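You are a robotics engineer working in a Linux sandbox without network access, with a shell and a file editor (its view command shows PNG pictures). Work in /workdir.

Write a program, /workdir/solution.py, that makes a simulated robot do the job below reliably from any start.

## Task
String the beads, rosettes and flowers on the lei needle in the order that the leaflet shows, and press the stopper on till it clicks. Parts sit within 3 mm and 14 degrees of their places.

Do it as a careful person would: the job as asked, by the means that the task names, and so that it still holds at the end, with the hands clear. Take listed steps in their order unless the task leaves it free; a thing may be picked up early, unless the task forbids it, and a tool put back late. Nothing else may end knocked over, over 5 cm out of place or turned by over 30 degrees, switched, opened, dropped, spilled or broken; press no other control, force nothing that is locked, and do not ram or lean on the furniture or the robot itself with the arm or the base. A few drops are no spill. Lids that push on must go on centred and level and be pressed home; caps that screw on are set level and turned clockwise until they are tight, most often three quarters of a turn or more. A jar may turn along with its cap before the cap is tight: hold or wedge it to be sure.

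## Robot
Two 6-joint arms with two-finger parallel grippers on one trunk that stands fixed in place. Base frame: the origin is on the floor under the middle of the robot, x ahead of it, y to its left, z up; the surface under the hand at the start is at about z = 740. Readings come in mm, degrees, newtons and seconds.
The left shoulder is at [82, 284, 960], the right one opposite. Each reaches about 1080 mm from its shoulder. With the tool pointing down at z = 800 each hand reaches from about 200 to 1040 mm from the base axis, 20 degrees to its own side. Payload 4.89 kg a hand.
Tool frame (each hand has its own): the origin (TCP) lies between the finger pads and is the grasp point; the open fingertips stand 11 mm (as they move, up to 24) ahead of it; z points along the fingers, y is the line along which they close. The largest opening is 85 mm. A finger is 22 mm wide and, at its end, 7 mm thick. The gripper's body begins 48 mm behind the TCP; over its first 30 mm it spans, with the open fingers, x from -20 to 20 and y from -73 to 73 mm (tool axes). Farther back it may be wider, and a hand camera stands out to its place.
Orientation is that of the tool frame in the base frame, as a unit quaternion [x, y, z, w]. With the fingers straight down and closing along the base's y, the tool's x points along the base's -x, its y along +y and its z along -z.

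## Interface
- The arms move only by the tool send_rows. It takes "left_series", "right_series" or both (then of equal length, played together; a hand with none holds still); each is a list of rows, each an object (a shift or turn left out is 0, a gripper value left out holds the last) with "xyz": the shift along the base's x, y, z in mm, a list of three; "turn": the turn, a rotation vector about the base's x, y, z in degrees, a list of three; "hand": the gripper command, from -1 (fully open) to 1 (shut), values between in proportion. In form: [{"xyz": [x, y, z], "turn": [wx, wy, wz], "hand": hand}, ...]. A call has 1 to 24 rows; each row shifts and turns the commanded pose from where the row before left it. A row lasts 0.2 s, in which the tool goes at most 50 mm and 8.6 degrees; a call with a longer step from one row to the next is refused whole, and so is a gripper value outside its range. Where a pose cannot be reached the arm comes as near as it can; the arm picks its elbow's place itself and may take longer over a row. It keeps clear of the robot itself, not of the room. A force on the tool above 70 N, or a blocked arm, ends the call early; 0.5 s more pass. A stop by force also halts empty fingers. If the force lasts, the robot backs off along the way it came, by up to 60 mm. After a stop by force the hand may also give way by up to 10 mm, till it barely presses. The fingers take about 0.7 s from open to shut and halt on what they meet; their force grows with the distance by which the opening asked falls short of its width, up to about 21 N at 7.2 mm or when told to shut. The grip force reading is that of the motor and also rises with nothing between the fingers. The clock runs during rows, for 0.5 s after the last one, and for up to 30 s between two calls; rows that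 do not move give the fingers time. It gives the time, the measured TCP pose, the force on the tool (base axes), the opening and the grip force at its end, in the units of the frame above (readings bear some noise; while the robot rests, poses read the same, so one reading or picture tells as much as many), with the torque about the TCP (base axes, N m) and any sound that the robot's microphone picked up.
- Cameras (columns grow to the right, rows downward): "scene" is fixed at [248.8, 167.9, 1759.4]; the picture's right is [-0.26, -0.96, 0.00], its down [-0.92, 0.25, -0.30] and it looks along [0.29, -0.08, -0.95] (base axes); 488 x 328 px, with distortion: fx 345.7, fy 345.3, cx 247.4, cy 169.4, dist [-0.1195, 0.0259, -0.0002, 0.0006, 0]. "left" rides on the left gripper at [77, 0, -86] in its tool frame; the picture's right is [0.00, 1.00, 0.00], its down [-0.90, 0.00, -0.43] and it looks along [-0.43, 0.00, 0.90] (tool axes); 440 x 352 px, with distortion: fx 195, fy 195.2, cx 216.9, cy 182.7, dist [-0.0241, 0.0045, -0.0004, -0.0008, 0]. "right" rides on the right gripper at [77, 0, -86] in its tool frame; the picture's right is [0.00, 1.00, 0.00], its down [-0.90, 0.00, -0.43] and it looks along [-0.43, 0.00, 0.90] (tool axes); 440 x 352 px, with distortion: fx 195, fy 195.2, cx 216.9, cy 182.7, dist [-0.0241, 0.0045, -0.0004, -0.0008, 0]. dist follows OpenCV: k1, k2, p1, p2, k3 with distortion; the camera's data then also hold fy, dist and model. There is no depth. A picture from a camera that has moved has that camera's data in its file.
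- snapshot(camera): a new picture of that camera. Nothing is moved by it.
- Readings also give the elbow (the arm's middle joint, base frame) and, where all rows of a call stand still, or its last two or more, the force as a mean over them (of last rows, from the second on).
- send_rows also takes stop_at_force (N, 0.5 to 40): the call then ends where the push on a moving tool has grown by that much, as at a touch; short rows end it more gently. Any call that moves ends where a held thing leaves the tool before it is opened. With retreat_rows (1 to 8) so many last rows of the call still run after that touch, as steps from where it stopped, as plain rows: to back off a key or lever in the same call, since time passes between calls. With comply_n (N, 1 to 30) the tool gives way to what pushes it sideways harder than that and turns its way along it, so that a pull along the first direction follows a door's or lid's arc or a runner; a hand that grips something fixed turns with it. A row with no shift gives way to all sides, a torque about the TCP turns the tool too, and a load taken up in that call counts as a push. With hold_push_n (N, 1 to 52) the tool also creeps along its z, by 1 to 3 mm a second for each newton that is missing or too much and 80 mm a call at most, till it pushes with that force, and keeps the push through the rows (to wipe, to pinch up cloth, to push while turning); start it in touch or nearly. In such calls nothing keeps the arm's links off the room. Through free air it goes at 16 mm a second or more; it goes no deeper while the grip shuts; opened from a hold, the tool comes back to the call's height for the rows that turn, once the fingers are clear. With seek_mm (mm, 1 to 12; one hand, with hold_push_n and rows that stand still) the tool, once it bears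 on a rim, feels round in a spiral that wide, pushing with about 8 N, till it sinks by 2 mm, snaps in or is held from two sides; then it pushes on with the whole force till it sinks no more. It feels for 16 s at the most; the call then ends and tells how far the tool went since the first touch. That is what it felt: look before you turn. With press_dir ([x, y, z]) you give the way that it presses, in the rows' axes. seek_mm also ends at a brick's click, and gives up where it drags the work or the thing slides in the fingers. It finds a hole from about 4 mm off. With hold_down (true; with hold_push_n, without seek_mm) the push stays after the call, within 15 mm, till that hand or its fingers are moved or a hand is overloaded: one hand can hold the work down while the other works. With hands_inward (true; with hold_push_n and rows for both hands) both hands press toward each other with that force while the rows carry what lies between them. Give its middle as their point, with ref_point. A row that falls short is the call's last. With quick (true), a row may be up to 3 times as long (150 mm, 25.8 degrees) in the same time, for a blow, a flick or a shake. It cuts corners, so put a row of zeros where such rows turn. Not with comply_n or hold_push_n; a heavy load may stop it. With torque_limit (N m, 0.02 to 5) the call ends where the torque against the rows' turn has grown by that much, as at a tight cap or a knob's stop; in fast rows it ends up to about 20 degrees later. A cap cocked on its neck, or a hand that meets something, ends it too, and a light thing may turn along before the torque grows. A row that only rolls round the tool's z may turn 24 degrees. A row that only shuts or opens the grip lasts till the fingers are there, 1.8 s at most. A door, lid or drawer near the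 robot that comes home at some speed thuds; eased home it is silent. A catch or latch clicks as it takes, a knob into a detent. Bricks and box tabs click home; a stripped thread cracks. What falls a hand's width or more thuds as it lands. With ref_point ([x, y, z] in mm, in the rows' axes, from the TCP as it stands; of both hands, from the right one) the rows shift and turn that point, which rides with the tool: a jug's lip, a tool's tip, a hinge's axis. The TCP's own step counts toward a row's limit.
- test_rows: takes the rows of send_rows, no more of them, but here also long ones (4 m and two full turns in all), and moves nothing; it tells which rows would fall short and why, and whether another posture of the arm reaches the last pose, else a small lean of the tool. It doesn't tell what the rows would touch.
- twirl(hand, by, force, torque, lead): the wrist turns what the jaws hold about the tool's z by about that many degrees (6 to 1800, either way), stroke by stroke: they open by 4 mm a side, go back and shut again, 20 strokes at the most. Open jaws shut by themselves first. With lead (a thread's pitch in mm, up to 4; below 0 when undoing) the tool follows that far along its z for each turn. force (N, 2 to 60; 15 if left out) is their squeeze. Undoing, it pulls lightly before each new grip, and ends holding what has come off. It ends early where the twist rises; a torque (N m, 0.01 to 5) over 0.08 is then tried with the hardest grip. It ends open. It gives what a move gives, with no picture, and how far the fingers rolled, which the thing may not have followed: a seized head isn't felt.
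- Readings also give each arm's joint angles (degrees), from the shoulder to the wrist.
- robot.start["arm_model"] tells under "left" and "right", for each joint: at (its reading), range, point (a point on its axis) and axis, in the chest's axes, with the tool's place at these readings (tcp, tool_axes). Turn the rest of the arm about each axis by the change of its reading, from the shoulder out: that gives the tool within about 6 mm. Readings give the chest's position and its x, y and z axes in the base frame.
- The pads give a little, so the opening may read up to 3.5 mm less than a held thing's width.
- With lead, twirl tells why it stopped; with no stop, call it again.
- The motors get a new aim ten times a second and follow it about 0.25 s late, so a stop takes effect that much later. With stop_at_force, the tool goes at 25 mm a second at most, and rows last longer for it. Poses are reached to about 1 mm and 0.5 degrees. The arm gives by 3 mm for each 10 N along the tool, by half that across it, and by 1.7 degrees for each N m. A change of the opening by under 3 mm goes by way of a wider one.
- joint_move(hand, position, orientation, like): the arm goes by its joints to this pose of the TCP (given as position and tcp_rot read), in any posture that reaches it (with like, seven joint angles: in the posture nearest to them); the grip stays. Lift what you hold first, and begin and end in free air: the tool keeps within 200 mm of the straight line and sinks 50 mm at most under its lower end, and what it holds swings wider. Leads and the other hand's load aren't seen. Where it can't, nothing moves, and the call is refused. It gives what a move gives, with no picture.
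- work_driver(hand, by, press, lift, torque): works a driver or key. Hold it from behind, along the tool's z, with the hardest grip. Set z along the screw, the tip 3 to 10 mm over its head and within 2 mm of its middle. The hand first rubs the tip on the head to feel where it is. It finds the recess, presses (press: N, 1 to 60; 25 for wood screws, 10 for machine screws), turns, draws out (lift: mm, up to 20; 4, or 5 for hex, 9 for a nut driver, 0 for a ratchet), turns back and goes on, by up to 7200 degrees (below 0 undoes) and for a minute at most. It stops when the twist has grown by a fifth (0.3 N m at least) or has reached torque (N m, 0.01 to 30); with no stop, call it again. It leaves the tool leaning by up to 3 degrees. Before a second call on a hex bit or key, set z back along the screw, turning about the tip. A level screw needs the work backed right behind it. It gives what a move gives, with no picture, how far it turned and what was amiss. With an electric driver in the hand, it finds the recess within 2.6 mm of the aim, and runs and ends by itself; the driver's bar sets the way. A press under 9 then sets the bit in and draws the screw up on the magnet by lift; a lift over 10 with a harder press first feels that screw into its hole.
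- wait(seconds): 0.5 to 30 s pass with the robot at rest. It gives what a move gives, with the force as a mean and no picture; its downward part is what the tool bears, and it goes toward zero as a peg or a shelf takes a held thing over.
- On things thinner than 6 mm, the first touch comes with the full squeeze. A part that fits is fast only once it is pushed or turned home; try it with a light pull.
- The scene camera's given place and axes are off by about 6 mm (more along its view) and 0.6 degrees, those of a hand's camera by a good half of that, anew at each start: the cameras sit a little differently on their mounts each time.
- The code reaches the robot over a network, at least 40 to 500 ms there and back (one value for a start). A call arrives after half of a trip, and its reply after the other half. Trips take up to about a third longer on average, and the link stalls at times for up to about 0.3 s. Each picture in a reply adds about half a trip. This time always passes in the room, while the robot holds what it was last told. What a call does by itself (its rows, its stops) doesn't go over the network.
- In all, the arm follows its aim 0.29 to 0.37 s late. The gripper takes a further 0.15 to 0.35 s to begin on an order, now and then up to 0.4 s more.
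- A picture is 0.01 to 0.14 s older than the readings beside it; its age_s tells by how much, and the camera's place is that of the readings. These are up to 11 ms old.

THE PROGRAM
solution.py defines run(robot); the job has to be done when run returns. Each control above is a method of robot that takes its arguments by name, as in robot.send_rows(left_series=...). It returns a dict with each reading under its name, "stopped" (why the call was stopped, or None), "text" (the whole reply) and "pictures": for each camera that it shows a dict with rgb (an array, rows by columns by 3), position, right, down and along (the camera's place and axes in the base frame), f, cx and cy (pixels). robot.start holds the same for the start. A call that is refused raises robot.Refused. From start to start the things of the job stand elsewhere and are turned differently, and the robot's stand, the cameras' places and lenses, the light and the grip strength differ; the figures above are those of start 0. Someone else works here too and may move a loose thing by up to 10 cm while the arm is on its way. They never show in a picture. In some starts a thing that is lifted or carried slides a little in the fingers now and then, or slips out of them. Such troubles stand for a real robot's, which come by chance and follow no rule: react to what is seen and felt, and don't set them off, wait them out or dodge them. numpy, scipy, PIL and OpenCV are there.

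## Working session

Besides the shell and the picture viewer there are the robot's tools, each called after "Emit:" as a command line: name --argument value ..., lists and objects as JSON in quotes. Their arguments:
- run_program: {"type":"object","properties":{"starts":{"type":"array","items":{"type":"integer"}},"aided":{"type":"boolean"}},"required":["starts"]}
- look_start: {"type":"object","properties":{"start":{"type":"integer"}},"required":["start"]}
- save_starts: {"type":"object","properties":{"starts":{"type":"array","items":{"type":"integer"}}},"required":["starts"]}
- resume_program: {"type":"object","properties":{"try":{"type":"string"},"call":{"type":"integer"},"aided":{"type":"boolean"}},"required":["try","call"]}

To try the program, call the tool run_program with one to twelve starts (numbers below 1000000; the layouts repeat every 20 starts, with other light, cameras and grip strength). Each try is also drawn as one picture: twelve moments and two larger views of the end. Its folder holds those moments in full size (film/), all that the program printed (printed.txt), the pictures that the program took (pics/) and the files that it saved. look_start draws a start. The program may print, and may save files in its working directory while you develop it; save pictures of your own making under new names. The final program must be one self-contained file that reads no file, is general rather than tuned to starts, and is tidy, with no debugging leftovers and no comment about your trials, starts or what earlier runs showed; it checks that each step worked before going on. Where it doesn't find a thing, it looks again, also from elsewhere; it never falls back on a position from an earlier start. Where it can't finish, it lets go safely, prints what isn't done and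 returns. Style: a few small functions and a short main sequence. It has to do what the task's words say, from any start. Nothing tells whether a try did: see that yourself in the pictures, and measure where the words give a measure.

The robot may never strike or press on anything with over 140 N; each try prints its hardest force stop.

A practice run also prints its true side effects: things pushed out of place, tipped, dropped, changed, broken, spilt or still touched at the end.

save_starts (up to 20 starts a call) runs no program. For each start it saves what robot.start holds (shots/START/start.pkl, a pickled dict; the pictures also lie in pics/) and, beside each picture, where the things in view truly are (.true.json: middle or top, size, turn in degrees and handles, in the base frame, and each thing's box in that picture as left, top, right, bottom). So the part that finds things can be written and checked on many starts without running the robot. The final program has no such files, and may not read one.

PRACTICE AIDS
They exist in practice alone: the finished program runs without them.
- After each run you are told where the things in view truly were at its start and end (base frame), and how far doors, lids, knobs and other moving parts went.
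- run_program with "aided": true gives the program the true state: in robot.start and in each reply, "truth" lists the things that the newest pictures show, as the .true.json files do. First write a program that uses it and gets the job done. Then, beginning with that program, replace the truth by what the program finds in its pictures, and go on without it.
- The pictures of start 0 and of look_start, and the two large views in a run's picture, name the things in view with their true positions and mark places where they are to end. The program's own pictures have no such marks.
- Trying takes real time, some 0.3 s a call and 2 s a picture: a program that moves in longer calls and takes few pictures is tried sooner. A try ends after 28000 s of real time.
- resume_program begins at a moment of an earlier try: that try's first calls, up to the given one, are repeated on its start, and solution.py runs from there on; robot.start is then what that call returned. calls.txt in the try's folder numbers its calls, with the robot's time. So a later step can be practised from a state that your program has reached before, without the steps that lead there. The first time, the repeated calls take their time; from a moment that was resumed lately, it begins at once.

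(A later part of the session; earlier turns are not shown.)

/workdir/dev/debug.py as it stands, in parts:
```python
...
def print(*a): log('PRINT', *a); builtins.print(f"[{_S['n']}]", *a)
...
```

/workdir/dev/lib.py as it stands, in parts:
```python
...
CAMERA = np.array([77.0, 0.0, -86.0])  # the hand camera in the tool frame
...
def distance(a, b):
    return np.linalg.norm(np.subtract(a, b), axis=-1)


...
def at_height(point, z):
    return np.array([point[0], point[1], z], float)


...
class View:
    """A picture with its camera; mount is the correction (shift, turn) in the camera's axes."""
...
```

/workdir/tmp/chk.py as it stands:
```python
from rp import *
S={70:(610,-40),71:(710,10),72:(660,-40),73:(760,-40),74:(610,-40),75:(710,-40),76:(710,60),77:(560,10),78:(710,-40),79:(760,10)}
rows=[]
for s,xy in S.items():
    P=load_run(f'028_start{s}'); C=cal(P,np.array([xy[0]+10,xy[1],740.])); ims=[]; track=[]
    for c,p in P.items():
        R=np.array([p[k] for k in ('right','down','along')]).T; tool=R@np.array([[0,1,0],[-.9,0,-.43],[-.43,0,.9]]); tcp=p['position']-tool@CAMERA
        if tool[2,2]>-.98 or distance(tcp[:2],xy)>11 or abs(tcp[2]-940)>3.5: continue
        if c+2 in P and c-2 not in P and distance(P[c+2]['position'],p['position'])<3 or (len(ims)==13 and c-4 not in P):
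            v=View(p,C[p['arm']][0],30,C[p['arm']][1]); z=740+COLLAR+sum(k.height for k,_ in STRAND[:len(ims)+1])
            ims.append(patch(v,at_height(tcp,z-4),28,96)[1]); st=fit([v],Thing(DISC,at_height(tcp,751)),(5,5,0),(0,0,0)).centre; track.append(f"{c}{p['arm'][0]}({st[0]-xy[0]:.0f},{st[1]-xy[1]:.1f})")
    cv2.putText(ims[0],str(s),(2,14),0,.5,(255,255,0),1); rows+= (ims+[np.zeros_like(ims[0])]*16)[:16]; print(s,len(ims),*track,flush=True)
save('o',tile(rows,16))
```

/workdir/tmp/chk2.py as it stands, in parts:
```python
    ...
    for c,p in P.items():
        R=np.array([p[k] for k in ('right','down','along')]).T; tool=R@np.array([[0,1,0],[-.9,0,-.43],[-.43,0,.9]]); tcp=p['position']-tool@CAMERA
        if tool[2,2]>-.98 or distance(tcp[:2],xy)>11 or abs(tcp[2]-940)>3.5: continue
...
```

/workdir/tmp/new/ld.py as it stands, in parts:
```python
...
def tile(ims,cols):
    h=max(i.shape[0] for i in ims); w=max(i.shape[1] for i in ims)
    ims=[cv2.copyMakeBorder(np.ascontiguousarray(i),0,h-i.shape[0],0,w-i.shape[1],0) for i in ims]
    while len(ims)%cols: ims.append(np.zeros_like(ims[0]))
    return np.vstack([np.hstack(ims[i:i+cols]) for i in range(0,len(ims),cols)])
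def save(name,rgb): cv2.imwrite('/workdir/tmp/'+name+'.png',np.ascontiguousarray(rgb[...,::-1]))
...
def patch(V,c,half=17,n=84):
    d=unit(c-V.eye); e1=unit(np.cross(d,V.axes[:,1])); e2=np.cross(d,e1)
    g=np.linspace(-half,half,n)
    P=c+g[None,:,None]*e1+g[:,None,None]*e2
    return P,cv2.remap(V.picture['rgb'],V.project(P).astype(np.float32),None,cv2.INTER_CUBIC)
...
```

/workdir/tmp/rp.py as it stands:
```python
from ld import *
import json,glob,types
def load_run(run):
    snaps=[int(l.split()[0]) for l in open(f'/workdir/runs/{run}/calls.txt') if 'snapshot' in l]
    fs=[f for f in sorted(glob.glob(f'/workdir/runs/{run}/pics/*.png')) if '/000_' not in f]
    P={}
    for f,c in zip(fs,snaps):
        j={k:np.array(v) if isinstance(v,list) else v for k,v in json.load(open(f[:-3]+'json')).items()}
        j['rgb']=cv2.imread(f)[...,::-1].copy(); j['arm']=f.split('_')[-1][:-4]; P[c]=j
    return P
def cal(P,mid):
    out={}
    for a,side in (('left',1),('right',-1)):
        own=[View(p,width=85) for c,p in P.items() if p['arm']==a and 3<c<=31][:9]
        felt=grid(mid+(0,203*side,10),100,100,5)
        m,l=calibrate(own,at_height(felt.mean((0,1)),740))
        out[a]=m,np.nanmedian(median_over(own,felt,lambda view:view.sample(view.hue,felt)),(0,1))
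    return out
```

View /workdir/tmp/o.png

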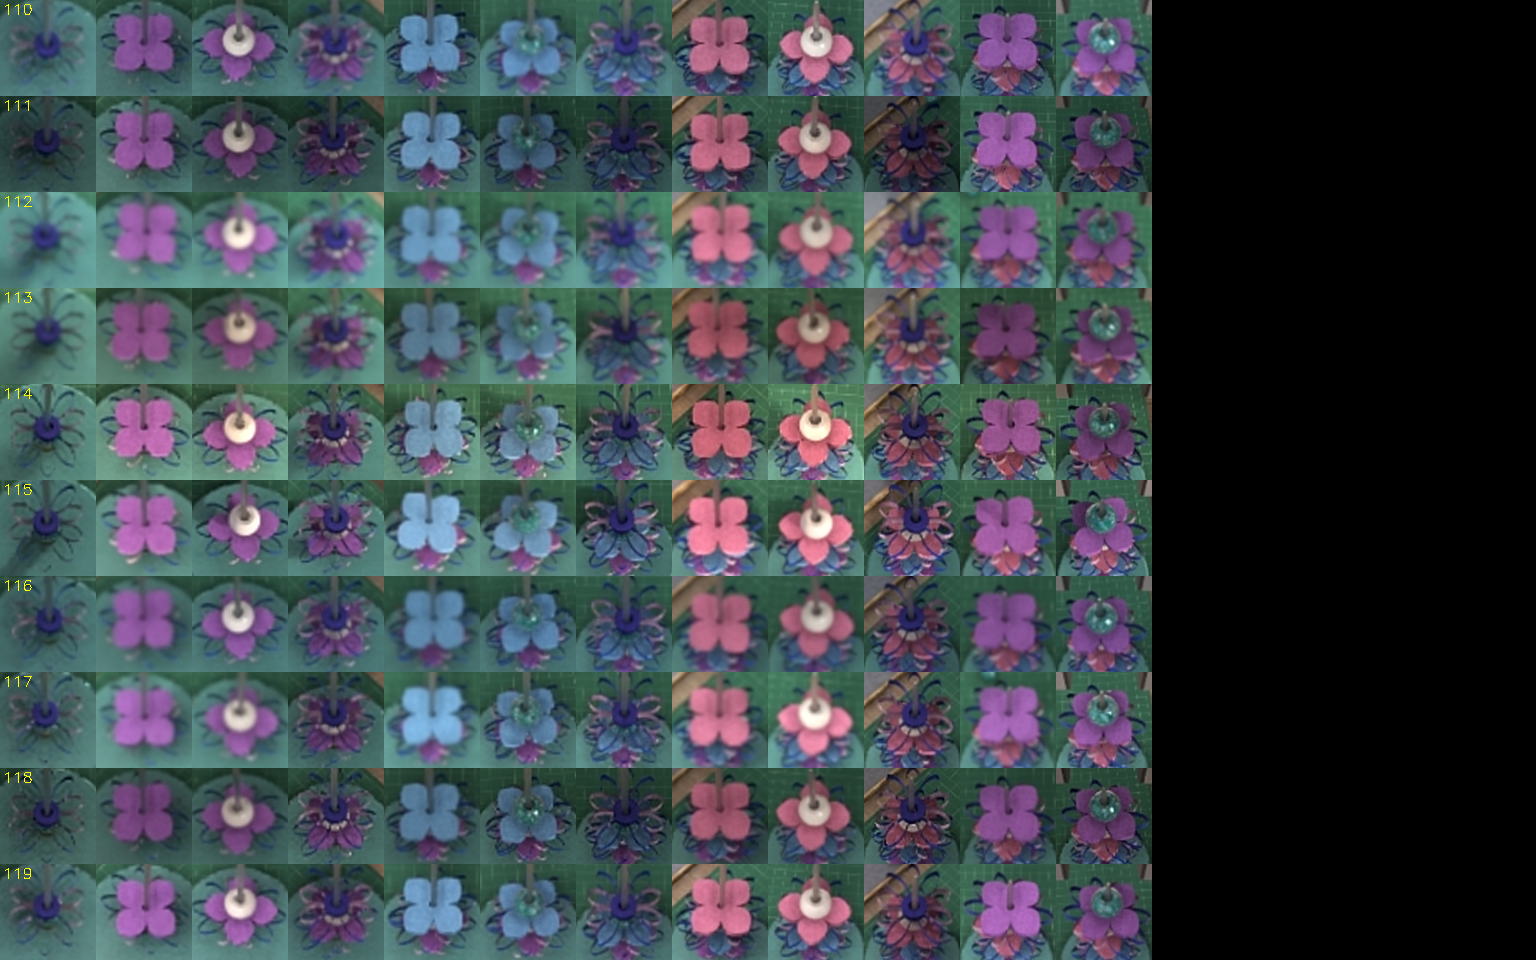

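Emit:
run_program --starts '[120,121,122,123,124,125,126,127,128,129]'

```text
start 120: the program ran to its end; ended at 845 s after 559 calls; force stops 0; side effects: none; picture: runs/035_start120/film.png
truly, at the start (base frame, mm): glass bead middle [755.0, 250.0, 747.0], turned -38.0 degrees; ribbon rosette middle [670.0, 198.0, 762.0], turned -73.0 degrees; lei flower middle [570.0, -261.0, 761.0], turned -56.0 degrees; pearl bead middle [513.0, -122.0, 757.0], turned 63.0 degrees; ribbon rosette middle [670.0, 290.0, 762.0], turned -22.0 degrees; lei flower middle [670.0, -176.0, 761.0], turned -5.0 degrees; glass bead middle [500.0, 267.0, 757.0], turned -78.0 degrees; ribbon rosette middle [570.0, 198.0, 762.0], turned 29.0 degrees; lei flower middle [570.0, -176.0, 761.0], turned 46.0 degrees; pearl bead middle [470.0, 118.0, 747.0], turned -109.0 degrees; ribbon rosette middle [570.0, 290.0, 762.0], turned 80.0 degrees; lei flower middle [670.0, -261.0, 761.0], turned 97.0 degrees; glass bead middle [670.0, 358.0, 748.0], turned 173.0 degrees; needle stopper middle [737.0, -276.0, 760.0], turned -40.0 degrees; strand petal board middle [620.0, -193.0, 751.0], turned -90.0 degrees; lei needle stand middle [610.0, 10.0, 820.0], turned -90.0 degrees
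truly, at the end (base frame, mm): glass bead middle [611.0, 11.0, 825.0], turned -38.0 degrees; ribbon rosette middle [611.0, 10.0, 860.0], turned 45.0 degrees; lei flower middle [611.0, 10.0, 865.0], turned -46.0 degrees; ribbon rosette middle [611.0, 11.0, 835.0], turned 1.0 degrees; lei flower middle [611.0, 11.0, 816.0], turned -45.0 degrees; glass bead middle [611.0, 11.0, 875.0], turned -78.0 degrees; ribbon rosette middle [611.0, 11.0, 810.0], turned -45.0 degrees; lei flower middle [611.0, 11.0, 841.0], turned 90.0 degrees; pearl bead middle [611.0, 10.0, 850.0], turned -116.0 degrees; ribbon rosette middle [611.0, 11.0, 786.0], turned -91.0 degrees; lei flower middle [611.0, 11.0, 791.0], turned 179.0 degrees; needle stopper middle [611.0, 11.0, 895.0], turned -30.0 degrees; strand rosette board middle [620.0, 213.0, 751.0], turned -90.0 degrees; strand petal board middle [620.0, -193.0, 751.0], turned -90.0 degrees
Trying again: the glass bead is not where it was.

start 121: the program ran to its end; ended at 907 s after 463 calls; force stops 0; side effects: none; picture: runs/035_start121/film.png
truly, at the start (base frame, mm): glass bead middle [502.0, -15.0, 750.0], turned -106.0 degrees; ribbon rosette middle [673.0, 203.0, 762.0], turned -76.0 degrees; lei flower middle [574.0, -265.0, 761.0], turned -55.0 degrees; pearl bead middle [467.0, -59.0, 747.0], turned 166.0 degrees; ribbon rosette middle [679.0, 295.0, 762.0], turned -25.0 degrees; lei flower middle [672.0, -177.0, 761.0], turned -4.0 degrees; glass bead middle [762.0, 268.0, 747.0], turned -96.0 degrees; ribbon rosette middle [573.0, 209.0, 762.0], turned 26.0 degrees; lei flower middle [572.0, -180.0, 761.0], turned 47.0 degrees; pearl bead middle [599.0, -354.0, 747.0], turned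 -79.0 degrees; ribbon rosette middle [579.0, 301.0, 762.0], turned 77.0 degrees; lei flower middle [674.0, -262.0, 761.0], turned 98.0 degrees; glass bead middle [686.0, 383.0, 747.0], turned 172.0 degrees; needle stopper middle [670.0, -82.0, 760.0], turned 37.0 degrees; strand petal board middle [622.0, -196.0, 751.0], turned -89.0 degrees; strand rosette board middle [624.0, 221.0, 751.0], turned -93.0 degrees
truly, at the end (base frame, mm): glass bead middle [610.0, 11.0, 825.0], turned -93.0 degrees; ribbon rosette middle [611.0, 12.0, 810.0], turned -44.0 degrees; lei flower middle [611.0, 11.0, 791.0], turned -1.0 degrees; pearl bead middle [611.0, 11.0, 850.0], turned 166.0 degrees; ribbon rosette middle [610.0, 11.0, 860.0], turned 44.0 degrees; lei flower middle [611.0, 11.0, 816.0], turned -44.0 degrees; glass bead middle [610.0, 12.0, 875.0], turned -103.0 degrees; ribbon rosette middle [610.0, 12.0, 835.0], turned -2.0 degrees; lei flower middle [610.0, 12.0, 841.0], turned 90.0 degrees; pearl bead middle [611.0, 12.0, 801.0], turned -61.0 degrees; ribbon rosette middle [610.0, 12.0, 786.0], turned -91.0 degrees; lei flower middle [611.0, 12.0, 865.0], turned 135.0 degrees; needle stopper middle [610.0, 11.0, 895.0], turned 59.0 degrees; strand rosette board middle [625.0, 221.0, 751.0], turned -93.0 degrees; strand petal board middle [623.0, -196.0, 751.0], turned -89.0 degrees

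start 122: the program ran to its end; ended at 862 s after 529 calls; force stops 0; side effects: none; picture: runs/035_start122/film.png
truly, at the start (base frame, mm): glass bead middle [906.0, 312.0, 748.0], turned -77.0 degrees; ribbon rosette middle [820.0, 198.0, 762.0], turned -73.0 degrees; lei flower middle [711.0, -266.0, 761.0], turned -60.0 degrees; pearl bead middle [691.0, 5.0, 750.0], turned -18.0 degrees; ribbon rosette middle [820.0, 290.0, 762.0], turned -22.0 degrees; lei flower middle [817.0, -188.0, 761.0], turned -9.0 degrees; glass bead middle [856.0, 86.0, 757.0], turned -83.0 degrees; ribbon rosette middle [720.0, 198.0, 762.0], turned 29.0 degrees; lei flower middle [717.0, -182.0, 761.0], turned 42.0 degrees; pearl bead middle [607.0, 84.0, 747.0], turned -178.0 degrees; ribbon rosette middle [720.0, 290.0, 762.0], turned 80.0 degrees; lei flower middle [811.0, -273.0, 761.0], turned 93.0 degrees; glass bead middle [832.0, 33.0, 750.0], turned -38.0 degrees; needle stopper middle [851.0, -109.0, 761.0], turned 104.0 degrees; strand petal board middle [766.0, -202.0, 751.0], turned -94.0 degrees; strand rosette board middle [770.0, 213.0, 751.0], turned -90.0 degrees
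truly, at the end (base frame, mm): ribbon rosette middle [761.0, 12.0, 786.0], turned -88.0 degrees; lei flower middle [761.0, 12.0, 791.0], turned 2.0 degrees; ribbon rosette middle [761.0, 11.0, 860.0], turned 46.0 degrees; lei flower middle [761.0, 12.0, 816.0], turned -47.0 degrees; glass bead middle [760.0, 12.0, 875.0], turned -85.0 degrees; ribbon rosette middle [761.0, 12.0, 810.0], turned -47.0 degrees; lei flower middle [761.0, 12.0, 841.0], turned 90.0 degrees; ribbon rosette middle [761.0, 12.0, 835.0], turned 0.0 degrees; lei flower middle [760.0, 11.0, 865.0], turned 136.0 degrees; needle stopper middle [760.0, 11.0, 895.0], turned 90.0 degrees; strand rosette board middle [770.0, 213.0, 751.0], turned -90.0 degrees; strand petal board middle [766.0, -202.0, 751.0], turned -94.0 degrees
Trying again: the glass bead is not where it was.

start 123: the program ran to its end; ended at 926 s after 524 calls; force stops 0; side effects: none; picture: runs/035_start123/film.png
truly, at the start (base frame, mm): glass bead middle [420.0, 345.0, 747.0], turned 105.0 degrees; ribbon rosette middle [620.0, 298.0, 762.0], turned -73.0 degrees; lei flower middle [520.0, -161.0, 761.0], turned -56.0 degrees; pearl bead middle [610.0, -246.0, 747.0], turned 65.0 degrees; ribbon rosette middle [620.0, 390.0, 762.0], turned -22.0 degrees; lei flower middle [620.0, -76.0, 761.0], turned -5.0 degrees; glass bead middle [483.0, 114.0, 750.0], turned -92.0 degrees; ribbon rosette middle [520.0, 299.0, 762.0], turned 29.0 degrees; lei flower middle [520.0, -76.0, 761.0], turned 46.0 degrees; pearl bead middle [417.0, -151.0, 748.0], turned -79.0 degrees; ribbon rosette middle [520.0, 391.0, 762.0], turned 80.0 degrees; lei flower middle [620.0, -161.0, 761.0], turned 97.0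 degrees; glass bead middle [451.0, 168.0, 750.0], turned -33.0 degrees; needle stopper middle [422.0, 206.0, 750.0], turned 13.0 degrees; strand rosette board middle [570.0, 313.0, 751.0], turned -90.0 degrees; lei needle stand middle [560.0, 110.0, 820.0], turned -90.0 degrees
truly, at the end (base frame, mm): ribbon rosette middle [559.0, 109.0, 860.0], turned 46.0 degrees; lei flower middle [559.0, 109.0, 791.0], turned 3.0 degrees; ribbon rosette middle [559.0, 109.0, 811.0], turned -45.0 degrees; lei flower middle [559.0, 109.0, 816.0], turned -45.0 degrees; glass bead middle [559.0, 108.0, 875.0], turned -97.0 degrees; ribbon rosette middle [559.0, 108.0, 835.0], turned 1.0 degrees; lei flower middle [559.0, 108.0, 841.0], turned 91.0 degrees; ribbon rosette middle [558.0, 109.0, 786.0], turned -89.0 degrees; lei flower middle [559.0, 109.0, 866.0], turned 135.0 degrees; needle stopper middle [559.0, 109.0, 895.0], turned 9.0 degrees; strand rosette board middle [570.0, 313.0, 751.0], turned -90.0 degrees; lei needle stand middle [559.0, 109.0, 820.0], turned -89.0 degrees; strand cutting mat middle [569.0, 109.0, 741.0], turned -90.0 degrees; strand petal board middle [570.0, -93.0, 751.0], turned -90.0 degrees

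start 124: the program ran to its end; ended at 917 s after 559 calls; force stops 0; side effects: none; picture: runs/035_start124/film.png
truly, at the start (base frame, mm): glass bead middle [757.0, 127.0, 748.0], turned 100.0 degrees; ribbon rosette middle [670.0, 199.0, 762.0], turned -73.0 degrees; lei flower middle [570.0, -261.0, 761.0], turned -56.0 degrees; pearl bead middle [485.0, -303.0, 747.0], turned 143.0 degrees; ribbon rosette middle [670.0, 291.0, 762.0], turned -22.0 degrees; lei flower middle [670.0, -176.0, 762.0], turned -5.0 degrees; glass bead middle [614.0, 388.0, 747.0], turned -170.0 degrees; ribbon rosette middle [570.0, 199.0, 762.0], turned 29.0 degrees; lei flower middle [570.0, -176.0, 761.0], turned 46.0 degrees; pearl bead middle [711.0, -57.0, 749.0], turned 154.0 degrees; ribbon rosette middle [570.0, 291.0, 762.0], turned 80.0 degrees; lei flower middle [670.0, -261.0, 761.0], turned 97.0 degrees; glass bead middle [755.0, 275.0, 747.0], turned 145.0 degrees; needle stopper middle [464.0, -17.0, 750.0], turned -70.0 degrees; strand petal board middle [620.0, -193.0, 751.0], turned -90.0 degrees; lei needle stand middle [610.0, 10.0, 820.0], turned -90.0 degrees
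truly, at the end (base frame, mm): glass bead middle [611.0, 12.0, 875.0], turned -161.0 degrees; ribbon rosette middle [610.0, 11.0, 835.0], turned 0.0 degrees; lei flower middle [610.0, 12.0, 791.0], turned -1.0 degrees; ribbon rosette middle [611.0, 12.0, 860.0], turned 45.0 degrees; lei flower middle [611.0, 11.0, 816.0], turned -42.0 degrees; ribbon rosette middle [611.0, 12.0, 786.0], turned -91.0 degrees; lei flower middle [611.0, 11.0, 841.0], turned 89.0 degrees; ribbon rosette middle [611.0, 12.0, 811.0], turned -45.0 degrees; lei flower middle [611.0, 11.0, 865.0], turned 136.0 degrees; needle stopper middle [611.0, 11.0, 895.0], turned -67.0 degrees; strand rosette board middle [620.0, 213.0, 751.0], turned -90.0 degrees; strand petal board middle [620.0, -193.0, 751.0], turned -90.0 degrees
Trying again: the glass bead is not where it was.

start 125: the program ran to its end; ended at 976 s after 490 calls; force stops 0; side effects: none; picture: runs/035_start125/film.png
truly, at the start (base frame, mm): glass bead middle [436.0, 260.0, 749.0], turned -122.0 degrees; ribbon rosette middle [620.0, 248.0, 762.0], turned -73.0 degrees; lei flower middle [520.0, -210.0, 761.0], turned -56.0 degrees; pearl bead middle [645.0, 9.0, 750.0], turned 59.0 degrees; ribbon rosette middle [620.0, 341.0, 762.0], turned -22.0 degrees; lei flower middle [620.0, -125.0, 761.0], turned -5.0 degrees; glass bead middle [610.0, 440.0, 747.0], turned 10.0 degrees; ribbon rosette middle [520.0, 249.0, 762.0], turned 29.0 degrees; lei flower middle [520.0, -125.0, 761.0], turned 46.0 degrees; pearl bead middle [411.0, 165.0, 747.0], turned 128.0 degrees; ribbon rosette middle [520.0, 341.0, 762.0], turned 80.0 degrees; lei flower middle [620.0, -210.0, 761.0], turned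 97.0 degrees; glass bead middle [488.0, 102.0, 750.0], turned -92.0 degrees; needle stopper middle [539.0, -23.0, 760.0], turned -80.0 degrees; lei needle stand middle [560.0, 60.0, 820.0], turned -90.0 degrees; strand cutting mat middle [570.0, 60.0, 741.0], turned -90.0 degrees
truly, at the end (base frame, mm): glass bead middle [560.0, 61.0, 776.0], turned -125.0 degrees; ribbon rosette middle [560.0, 60.0, 860.0], turned 45.0 degrees; lei flower middle [560.0, 60.0, 791.0], turned 0.0 degrees; ribbon rosette middle [561.0, 60.0, 835.0], turned 1.0 degrees; lei flower middle [561.0, 60.0, 816.0], turned -45.0 degrees; glass bead middle [560.0, 61.0, 825.0], turned 13.0 degrees; ribbon rosette middle [561.0, 60.0, 786.0], turned -90.0 degrees; lei flower middle [561.0, 60.0, 841.0], turned 88.0 degrees; pearl bead middle [561.0, 60.0, 850.0], turned 119.0 degrees; ribbon rosette middle [561.0, 61.0, 811.0], turned -45.0 degrees; lei flower middle [560.0, 60.0, 865.0], turned 136.0 degrees; glass bead middle [560.0, 61.0, 875.0], turned -76.0 degrees; needle stopper middle [560.0, 60.0, 895.0], turned -127.0 degrees; strand rosette board middle [570.0, 263.0, 751.0], turned -90.0 degrees; strand petal board middle [570.0, -143.0, 751.0], turned -90.0 degrees; lei needle stand middle [560.0, 60.0, 820.0], turned -90.0 degrees

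start 126: the program ran to its end; ended at 959 s after 505 calls; force stops 0; side effects: none; picture: runs/035_start126/film.png
truly, at the start (base frame, mm): glass bead middle [562.0, 47.0, 747.0], turned 34.0 degrees; ribbon rosette middle [770.0, 149.0, 762.0], turned -73.0 degrees; lei flower middle [670.0, -310.0, 761.0], turned -56.0 degrees; pearl bead middle [816.0, -162.0, 757.0], turned 126.0 degrees; ribbon rosette middle [770.0, 241.0, 762.0], turned -22.0 degrees; lei flower middle [770.0, -225.0, 761.0], turned -5.0 degrees; glass bead middle [804.0, 64.0, 757.0], turned -171.0 degrees; ribbon rosette middle [670.0, 149.0, 762.0], turned 29.0 degrees; lei flower middle [670.0, -225.0, 761.0], turned 46.0 degrees; pearl bead middle [562.0, -159.0, 747.0], turned 54.0 degrees; ribbon rosette middle [670.0, 241.0, 762.0], turned 80.0 degrees; lei flower middle [770.0, -310.0, 761.0], turned 97.0 degrees; glass bead middle [587.0, -45.0, 747.0], turned -76.0 degrees; needle stopper middle [829.0, -78.0, 753.0], turned 166.0 degrees; strand petal board middle [720.0, -243.0, 751.0], turned -90.0 degrees; strand rosette board middle [720.0, 163.0, 751.0], turned -90.0 degrees
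truly, at the end (base frame, mm): ribbon rosette middle [710.0, -39.0, 860.0], turned 46.0 degrees; lei flower middle [712.0, -39.0, 791.0], turned 1.0 degrees; ribbon rosette middle [711.0, -39.0, 835.0], turned 0.0 degrees; lei flower middle [711.0, -39.0, 816.0], turned -46.0 degrees; glass bead middle [711.0, -40.0, 875.0], turned -151.0 degrees; ribbon rosette middle [712.0, -39.0, 811.0], turned -44.0 degrees; lei flower middle [711.0, -39.0, 841.0], turned 90.0 degrees; pearl bead middle [711.0, -39.0, 850.0], turned 63.0 degrees; ribbon rosette middle [712.0, -39.0, 786.0], turned -89.0 degrees; lei flower middle [711.0, -40.0, 866.0], turned 137.0 degrees; needle stopper middle [711.0, -39.0, 895.0], turned 157.0 degrees; strand petal board middle [720.0, -242.0, 751.0], turned -90.0 degrees; strand rosette board middle [720.0, 163.0, 751.0], turned -90.0 degrees; lei needle stand middle [711.0, -39.0, 820.0], turned -90.0 degrees
Trying again: the purple flower lay 10 degrees off its place.

start 127: the program ran to its end; ended at 951 s after 628 calls; force stops 0; side effects: none; picture: runs/035_start127/film.png
truly, at the start (base frame, mm): glass bead middle [869.0, 181.0, 757.0], turned -172.0 degrees; ribbon rosette middle [820.0, 248.0, 762.0], turned -73.0 degrees; lei flower middle [720.0, -211.0, 761.0], turned -56.0 degrees; pearl bead middle [903.0, -101.0, 749.0], turned -176.0 degrees; ribbon rosette middle [820.0, 340.0, 762.0], turned -22.0 degrees; lei flower middle [820.0, -126.0, 761.0], turned -5.0 degrees; glass bead middle [636.0, 373.0, 747.0], turned 118.0 degrees; ribbon rosette middle [720.0, 248.0, 762.0], turned 29.0 degrees; lei flower middle [720.0, -126.0, 761.0], turned 46.0 degrees; pearl bead middle [853.0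, 5.0, 750.0], turned -8.0 degrees; ribbon rosette middle [720.0, 340.0, 762.0], turned 80.0 degrees; lei flower middle [820.0, -211.0, 761.0], turned 97.0 degrees; glass bead middle [878.0, 106.0, 750.0], turned -175.0 degrees; needle stopper middle [635.0, 25.0, 750.0], turned -154.0 degrees; strand rosette board middle [770.0, 263.0, 751.0], turned -90.0 degrees; strand petal board middle [770.0, -143.0, 751.0], turned -90.0 degrees
truly, at the end (base frame, mm): glass bead middle [760.0, 59.0, 875.0], turned 170.0 degrees; ribbon rosette middle [761.0, 60.0, 835.0], turned -1.0 degrees; lei flower middle [761.0, 60.0, 791.0], turned 0.0 degrees; ribbon rosette middle [761.0, 59.0, 811.0], turned -46.0 degrees; lei flower middle [761.0, 60.0, 816.0], turned -46.0 degrees; ribbon rosette middle [761.0, 59.0, 860.0], turned 45.0 degrees; lei flower middle [761.0, 59.0, 841.0], turned 93.0 degrees; ribbon rosette middle [761.0, 60.0, 786.0], turned -90.0 degrees; lei flower middle [761.0, 60.0, 865.0], turned 136.0 degrees; needle stopper middle [761.0, 60.0, 895.0], turned -163.0 degrees; strand rosette board middle [770.0, 263.0, 751.0], turned -90.0 degrees; strand petal board middle [770.0, -143.0, 751.0], turned -90.0 degrees; lei needle stand middle [761.0, 60.0, 820.0], turned -90.0 degrees; strand cutting mat middle [770.0, 60.0, 741.0], turned -90.0 degrees
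Trying again: the pearl bead has slipped out of the fingers.

start 128: the program ran to its end; ended at 809 s after 535 calls; force stops 0; side effects: none; picture: runs/035_start128/film.png
truly, at the start (base frame, mm): glass bead middle [777.0, 168.0, 750.0], turned 60.0 degrees; ribbon rosette middle [720.0, 298.0, 762.0], turned -73.0 degrees; lei flower middle [620.0, -161.0, 761.0], turned -56.0 degrees; pearl bead middle [530.0, -200.0, 747.0], turned -85.0 degrees; ribbon rosette middle [720.0, 390.0, 762.0], turned -22.0 degrees; lei flower middle [720.0, -76.0, 761.0], turned -5.0 degrees; glass bead middle [576.0, 132.0, 750.0], turned 112.0 degrees; ribbon rosette middle [620.0, 299.0, 762.0], turned 29.0 degrees; lei flower middle [620.0, -76.0, 761.0], turned 46.0 degrees; pearl bead middle [788.0, -119.0, 757.0], turned 167.0 degrees; ribbon rosette middle [620.0, 391.0, 762.0], turned 80.0 degrees; lei flower middle [720.0, -161.0, 761.0], turned 97.0 degrees; glass bead middle [835.0, 318.0, 748.0], turned 57.0 degrees; needle stopper middle [740.0, 142.0, 753.0], turned 69.0 degrees; strand petal board middle [670.0, -93.0, 751.0], turned -90.0 degrees; strand rosette board middle [670.0, 313.0, 751.0], turned -90.0 degrees
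truly, at the end (base frame, mm): ribbon rosette middle [661.0, 108.0, 860.0], turned 44.0 degrees; lei flower middle [661.0, 108.0, 791.0], turned 2.0 degrees; ribbon rosette middle [661.0, 108.0, 786.0], turned -88.0 degrees; lei flower middle [661.0, 108.0, 816.0], turned -46.0 degrees; glass bead middle [661.0, 108.0, 875.0], turned 107.0 degrees; ribbon rosette middle [660.0, 109.0, 835.0], turned 0.0 degrees; lei flower middle [660.0, 109.0, 841.0], turned 90.0 degrees; ribbon rosette middle [661.0, 108.0, 810.0], turned -45.0 degrees; lei flower middle [661.0, 108.0, 865.0], turned 132.0 degrees; needle stopper middle [661.0, 108.0, 895.0], turned 87.0 degrees; strand rosette board middle [670.0, 313.0, 751.0], turned -90.0 degrees; lei needle stand middle [661.0, 108.0, 820.0], turned -90.0 degrees; strand cutting mat middle [670.0, 109.0, 741.0], turned -90.0 degrees; strand petal board middle [670.0, -93.0, 751.0], turned -90.0 degrees

start 129: the program ran to its end; ended at 885 s after 565 calls; force stops 0; side effects: none; picture: runs/035_start129/film.png
truly, at the start (base frame, mm): glass bead middle [506.0, -191.0, 747.0], turned 10.0 degrees; ribbon rosette middle [720.0, 99.0, 762.0], turned -73.0 degrees; lei flower middle [620.0, -360.0, 761.0], turned -56.0 degrees; pearl bead middle [676.0, -448.0, 747.0], turned -111.0 degrees; ribbon rosette middle [720.0, 191.0, 762.0], turned -22.0 degrees; lei flower middle [720.0, -275.0, 761.0], turned -5.0 degrees; glass bead middle [507.0, 40.0, 747.0], turned 38.0 degrees; ribbon rosette middle [620.0, 99.0, 762.0], turned 29.0 degrees; lei flower middle [620.0, -275.0, 761.0], turned 46.0 degrees; pearl bead middle [533.0, -267.0, 747.0], turned 125.0 degrees; ribbon rosette middle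 [620.0, 191.0, 762.0], turned 80.0 degrees; lei flower middle [720.0, -360.0, 761.0], turned 97.0 degrees; glass bead middle [741.0, -93.0, 750.0], turned -105.0 degrees; needle stopper middle [575.0, -157.0, 752.0], turned -160.0 degrees; strand petal board middle [670.0, -293.0, 751.0], turned -90.0 degrees; strand rosette board middle [670.0, 113.0, 751.0], turned -90.0 degrees
truly, at the end (base frame, mm): ribbon rosette middle [660.0, -89.0, 860.0], turned 45.0 degrees; lei flower middle [660.0, -90.0, 866.0], turned -46.0 degrees; pearl bead middle [659.0, -89.0, 801.0], turned -116.0 degrees; ribbon rosette middle [659.0, -89.0, 835.0], turned -1.0 degrees; lei flower middle [659.0, -89.0, 816.0], turned -46.0 degrees; ribbon rosette middle [659.0, -89.0, 786.0], turned -92.0 degrees; lei flower middle [660.0, -89.0, 841.0], turned 89.0 degrees; pearl bead middle [660.0, -89.0, 850.0], turned 118.0 degrees; ribbon rosette middle [659.0, -89.0, 811.0], turned -46.0 degrees; lei flower middle [659.0, -89.0, 791.0], turned 178.0 degrees; glass bead middle [660.0, -90.0, 875.0], turned 106.0 degrees; needle stopper middle [659.0, -89.0, 895.0], turned -66.0 degrees; strand petal board middle [670.0, -292.0, 751.0], turned -90.0 degrees; strand rosette board middle [670.0, 113.0, 751.0], turned -90.0 degrees; lei needle stand middle [659.0, -89.0, 820.0], turned -90.0 degrees; strand cutting mat middle [670.0, -89.0, 741.0], turned -90.0 degrees
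Trying again: the glass bead is not where it was.
```

```bash
cd /workdir; cmp solution.py tmp/final_v11.py && echo same; for d in runs/035_start12*; do cmp $d/solution.py solution.py && echo "$d: $(cat $d/printed.txt | tr '\n' ' ')"; done
cd tmp; sed -e "s/^S=.*/S={120:(610,10),121:(610,10),122:(760,10),123:(560,110),124:(610,10),125:(560,60),126:(710,-40),127:(760,60),128:(660,110),129:(660,-90)}/; s/028_start/035_start/" chk.py > chk3.py; python chk3.py 2>&1 | cut -c1-50
```

```text
same
runs/035_start120: Trying again: the glass bead is not where it was. 
runs/035_start121: 
runs/035_start122: Trying again: the glass bead is not where it was. 
runs/035_start123: 
runs/035_start124: Trying again: the glass bead is not where it was. 
runs/035_start125: 
runs/035_start126: Trying again: the purple flower lay 10 degrees off its place. 
runs/035_start127: Trying again: the pearl bead has slipped out of the fingers. 
runs/035_start128: 
runs/035_start129: Trying again: the glass bead is not where it was. 
120 12 172l(1,0.2) 203r(-0,0.4) 234r(-0,0.2) 265l(
121 12 88l(1,-0.4) 121r(0,1.6) 149r(-0,1.3) 179l(1
122 7 126l(1,-0.2) 157r(-0,0.5) 251r(-0,0.8) 283l(
123 12 88l(-2,-0.2) 122r(-0,-0.8) 157r(-1,-1.0) 19
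124 12 84l(-0,1.5) 114r(-1,0.4) 146r(-1,0.3) 191l(
125 12 113l(1,-0.4) 144r(-1,0.2) 175l(1,0.3) 207l(
126 12 95l(0,-0.9) 127r(1,1.7) 162r(1,1.4) 197l(1,
127 12 109l(2,-1.3) 141r(1,1.0) 173l(2,-1.2) 206l(
128 12 117l(0,-2.2) 148r(0,0.5) 181r(1,0.3) 235l(1
129 12 117l(-0,-1.2) 154r(-0,1.4) 188r(-0,1.3) 220
```

View /workdir/tmp/o.png

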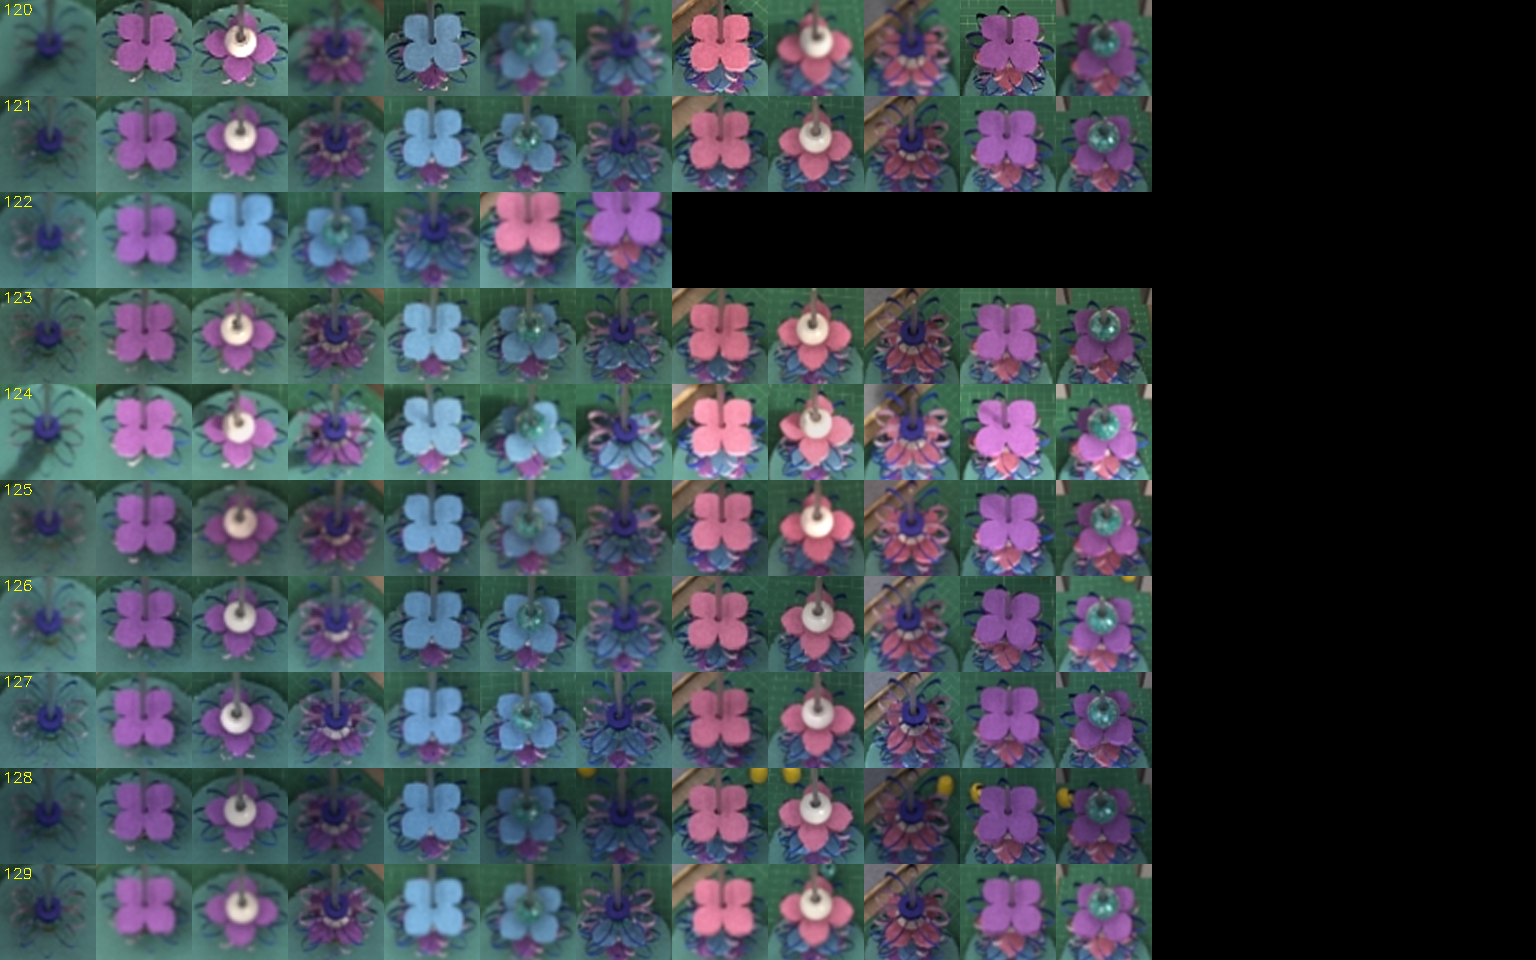

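```bash
cd /workdir/tmp; cat > chk4.py <<'E'
from rp import *
xy=(760,11); P=load_run('035_start122'); C=cal(P,np.array([770,10,740.])); ims=[]; last=-99
for c,p in P.items():
    R=np.array([p[k] for k in ('right','down','along')]).T; tool=R@np.array([[0,1,0],[-.9,0,-.43],[-.43,0,.9]]); tcp=p['position']-tool@CAMERA
    if tool[2,2]>-.98 or distance(tcp[:2],xy)>14 or abs(tcp[2]-940)>7: continue
    v=View(p,C[p['arm']][0],30,C[p['arm']][1]); im=patch(v,at_height(tcp,830),55,150)[1].copy()
    cv2.putText(im,str(c),(2,14),0,.5,(255,255,0),1); ims.append(im)
print(len(ims)); save('o',tile(ims+[np.zeros_like(ims[0])]*(-len(ims)%10),10))
E
python chk4.py; cp o.png o122.png
python - <<'E'
import cv2,numpy as np
ims=[cv2.imread(f'../runs/035_start{s}/film.png') for s in (120,122,124,129)]
rows=[np.hstack([im[:200],im[400:600,960:1280]]) for im in ims]
cv2.imwrite('o_f.png',np.vstack(rows))
E
```

```text
36
```

View /workdir/tmp/o122.png

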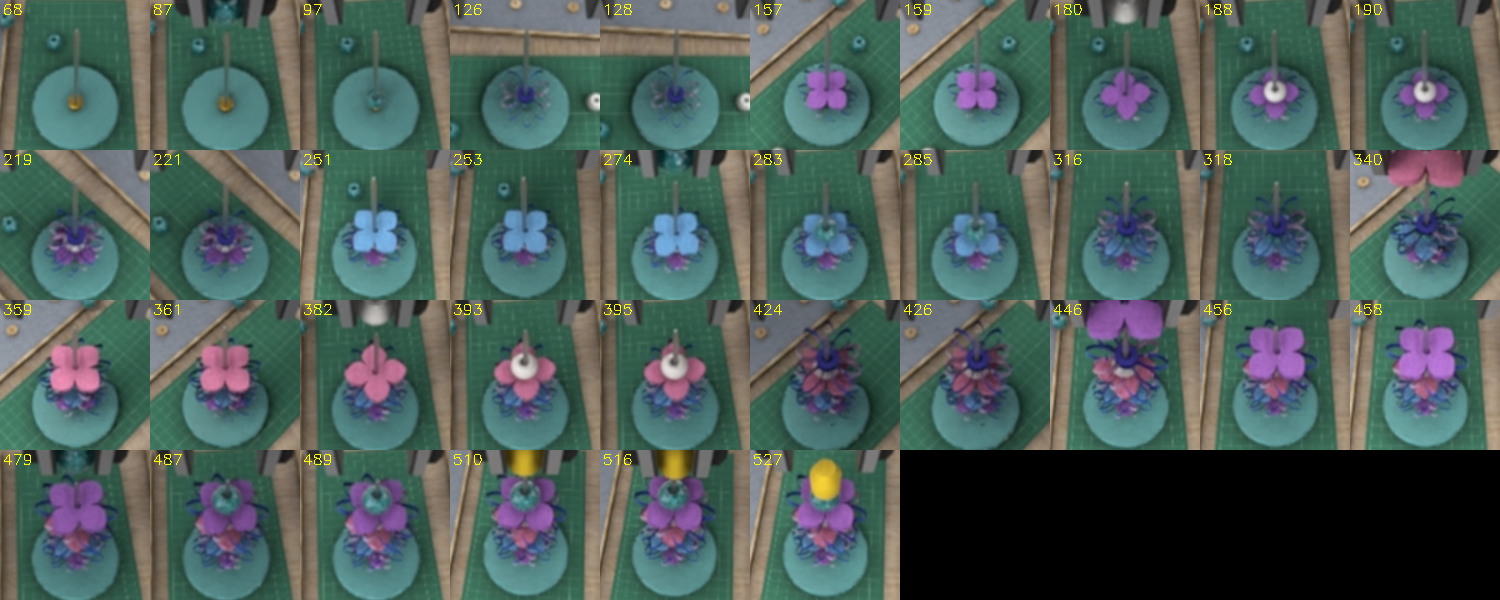

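View /workdir/tmp/o_f.png

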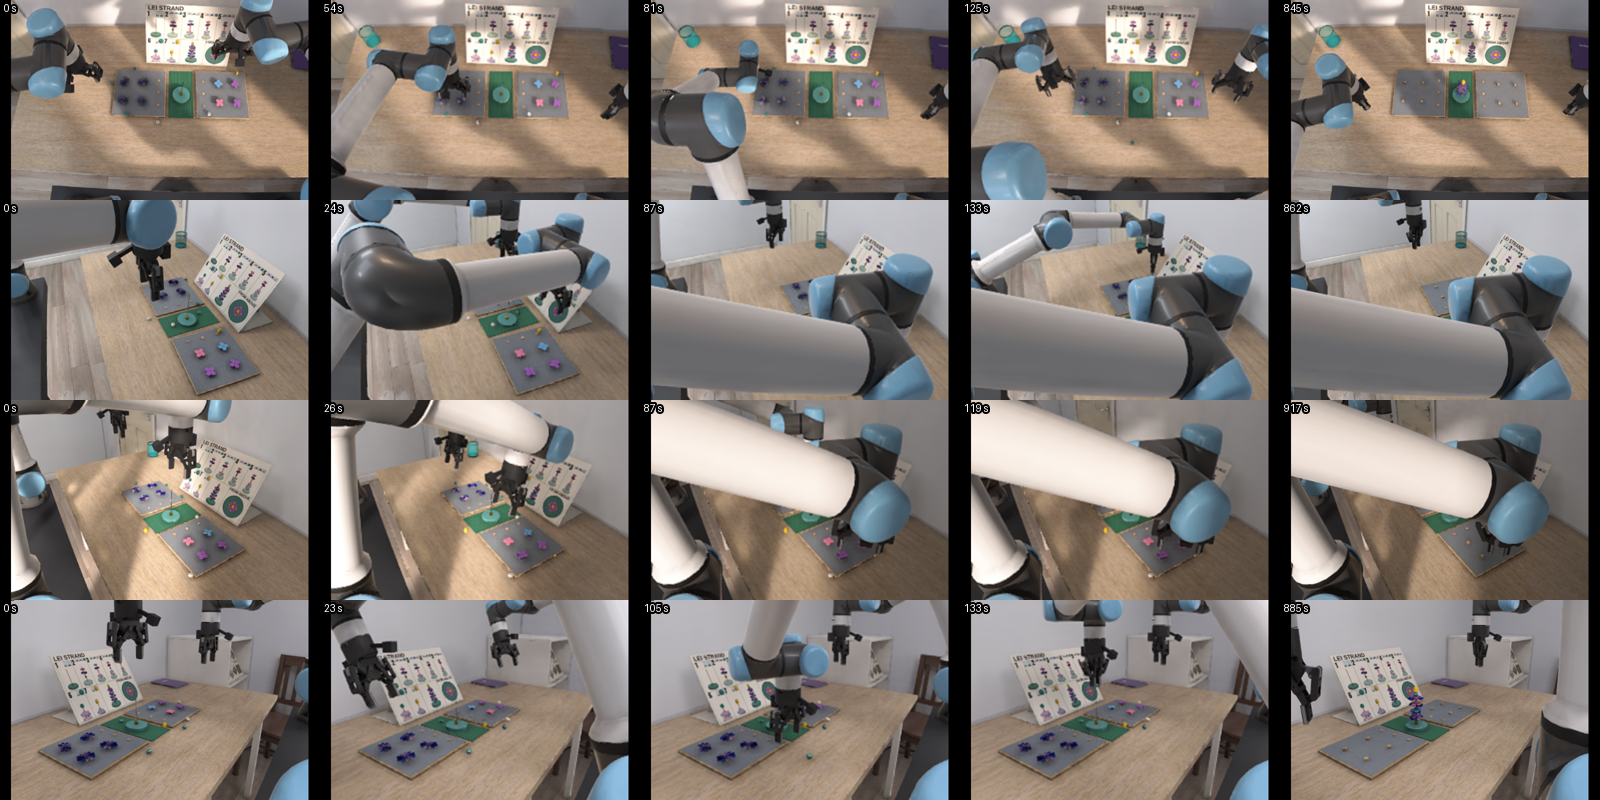

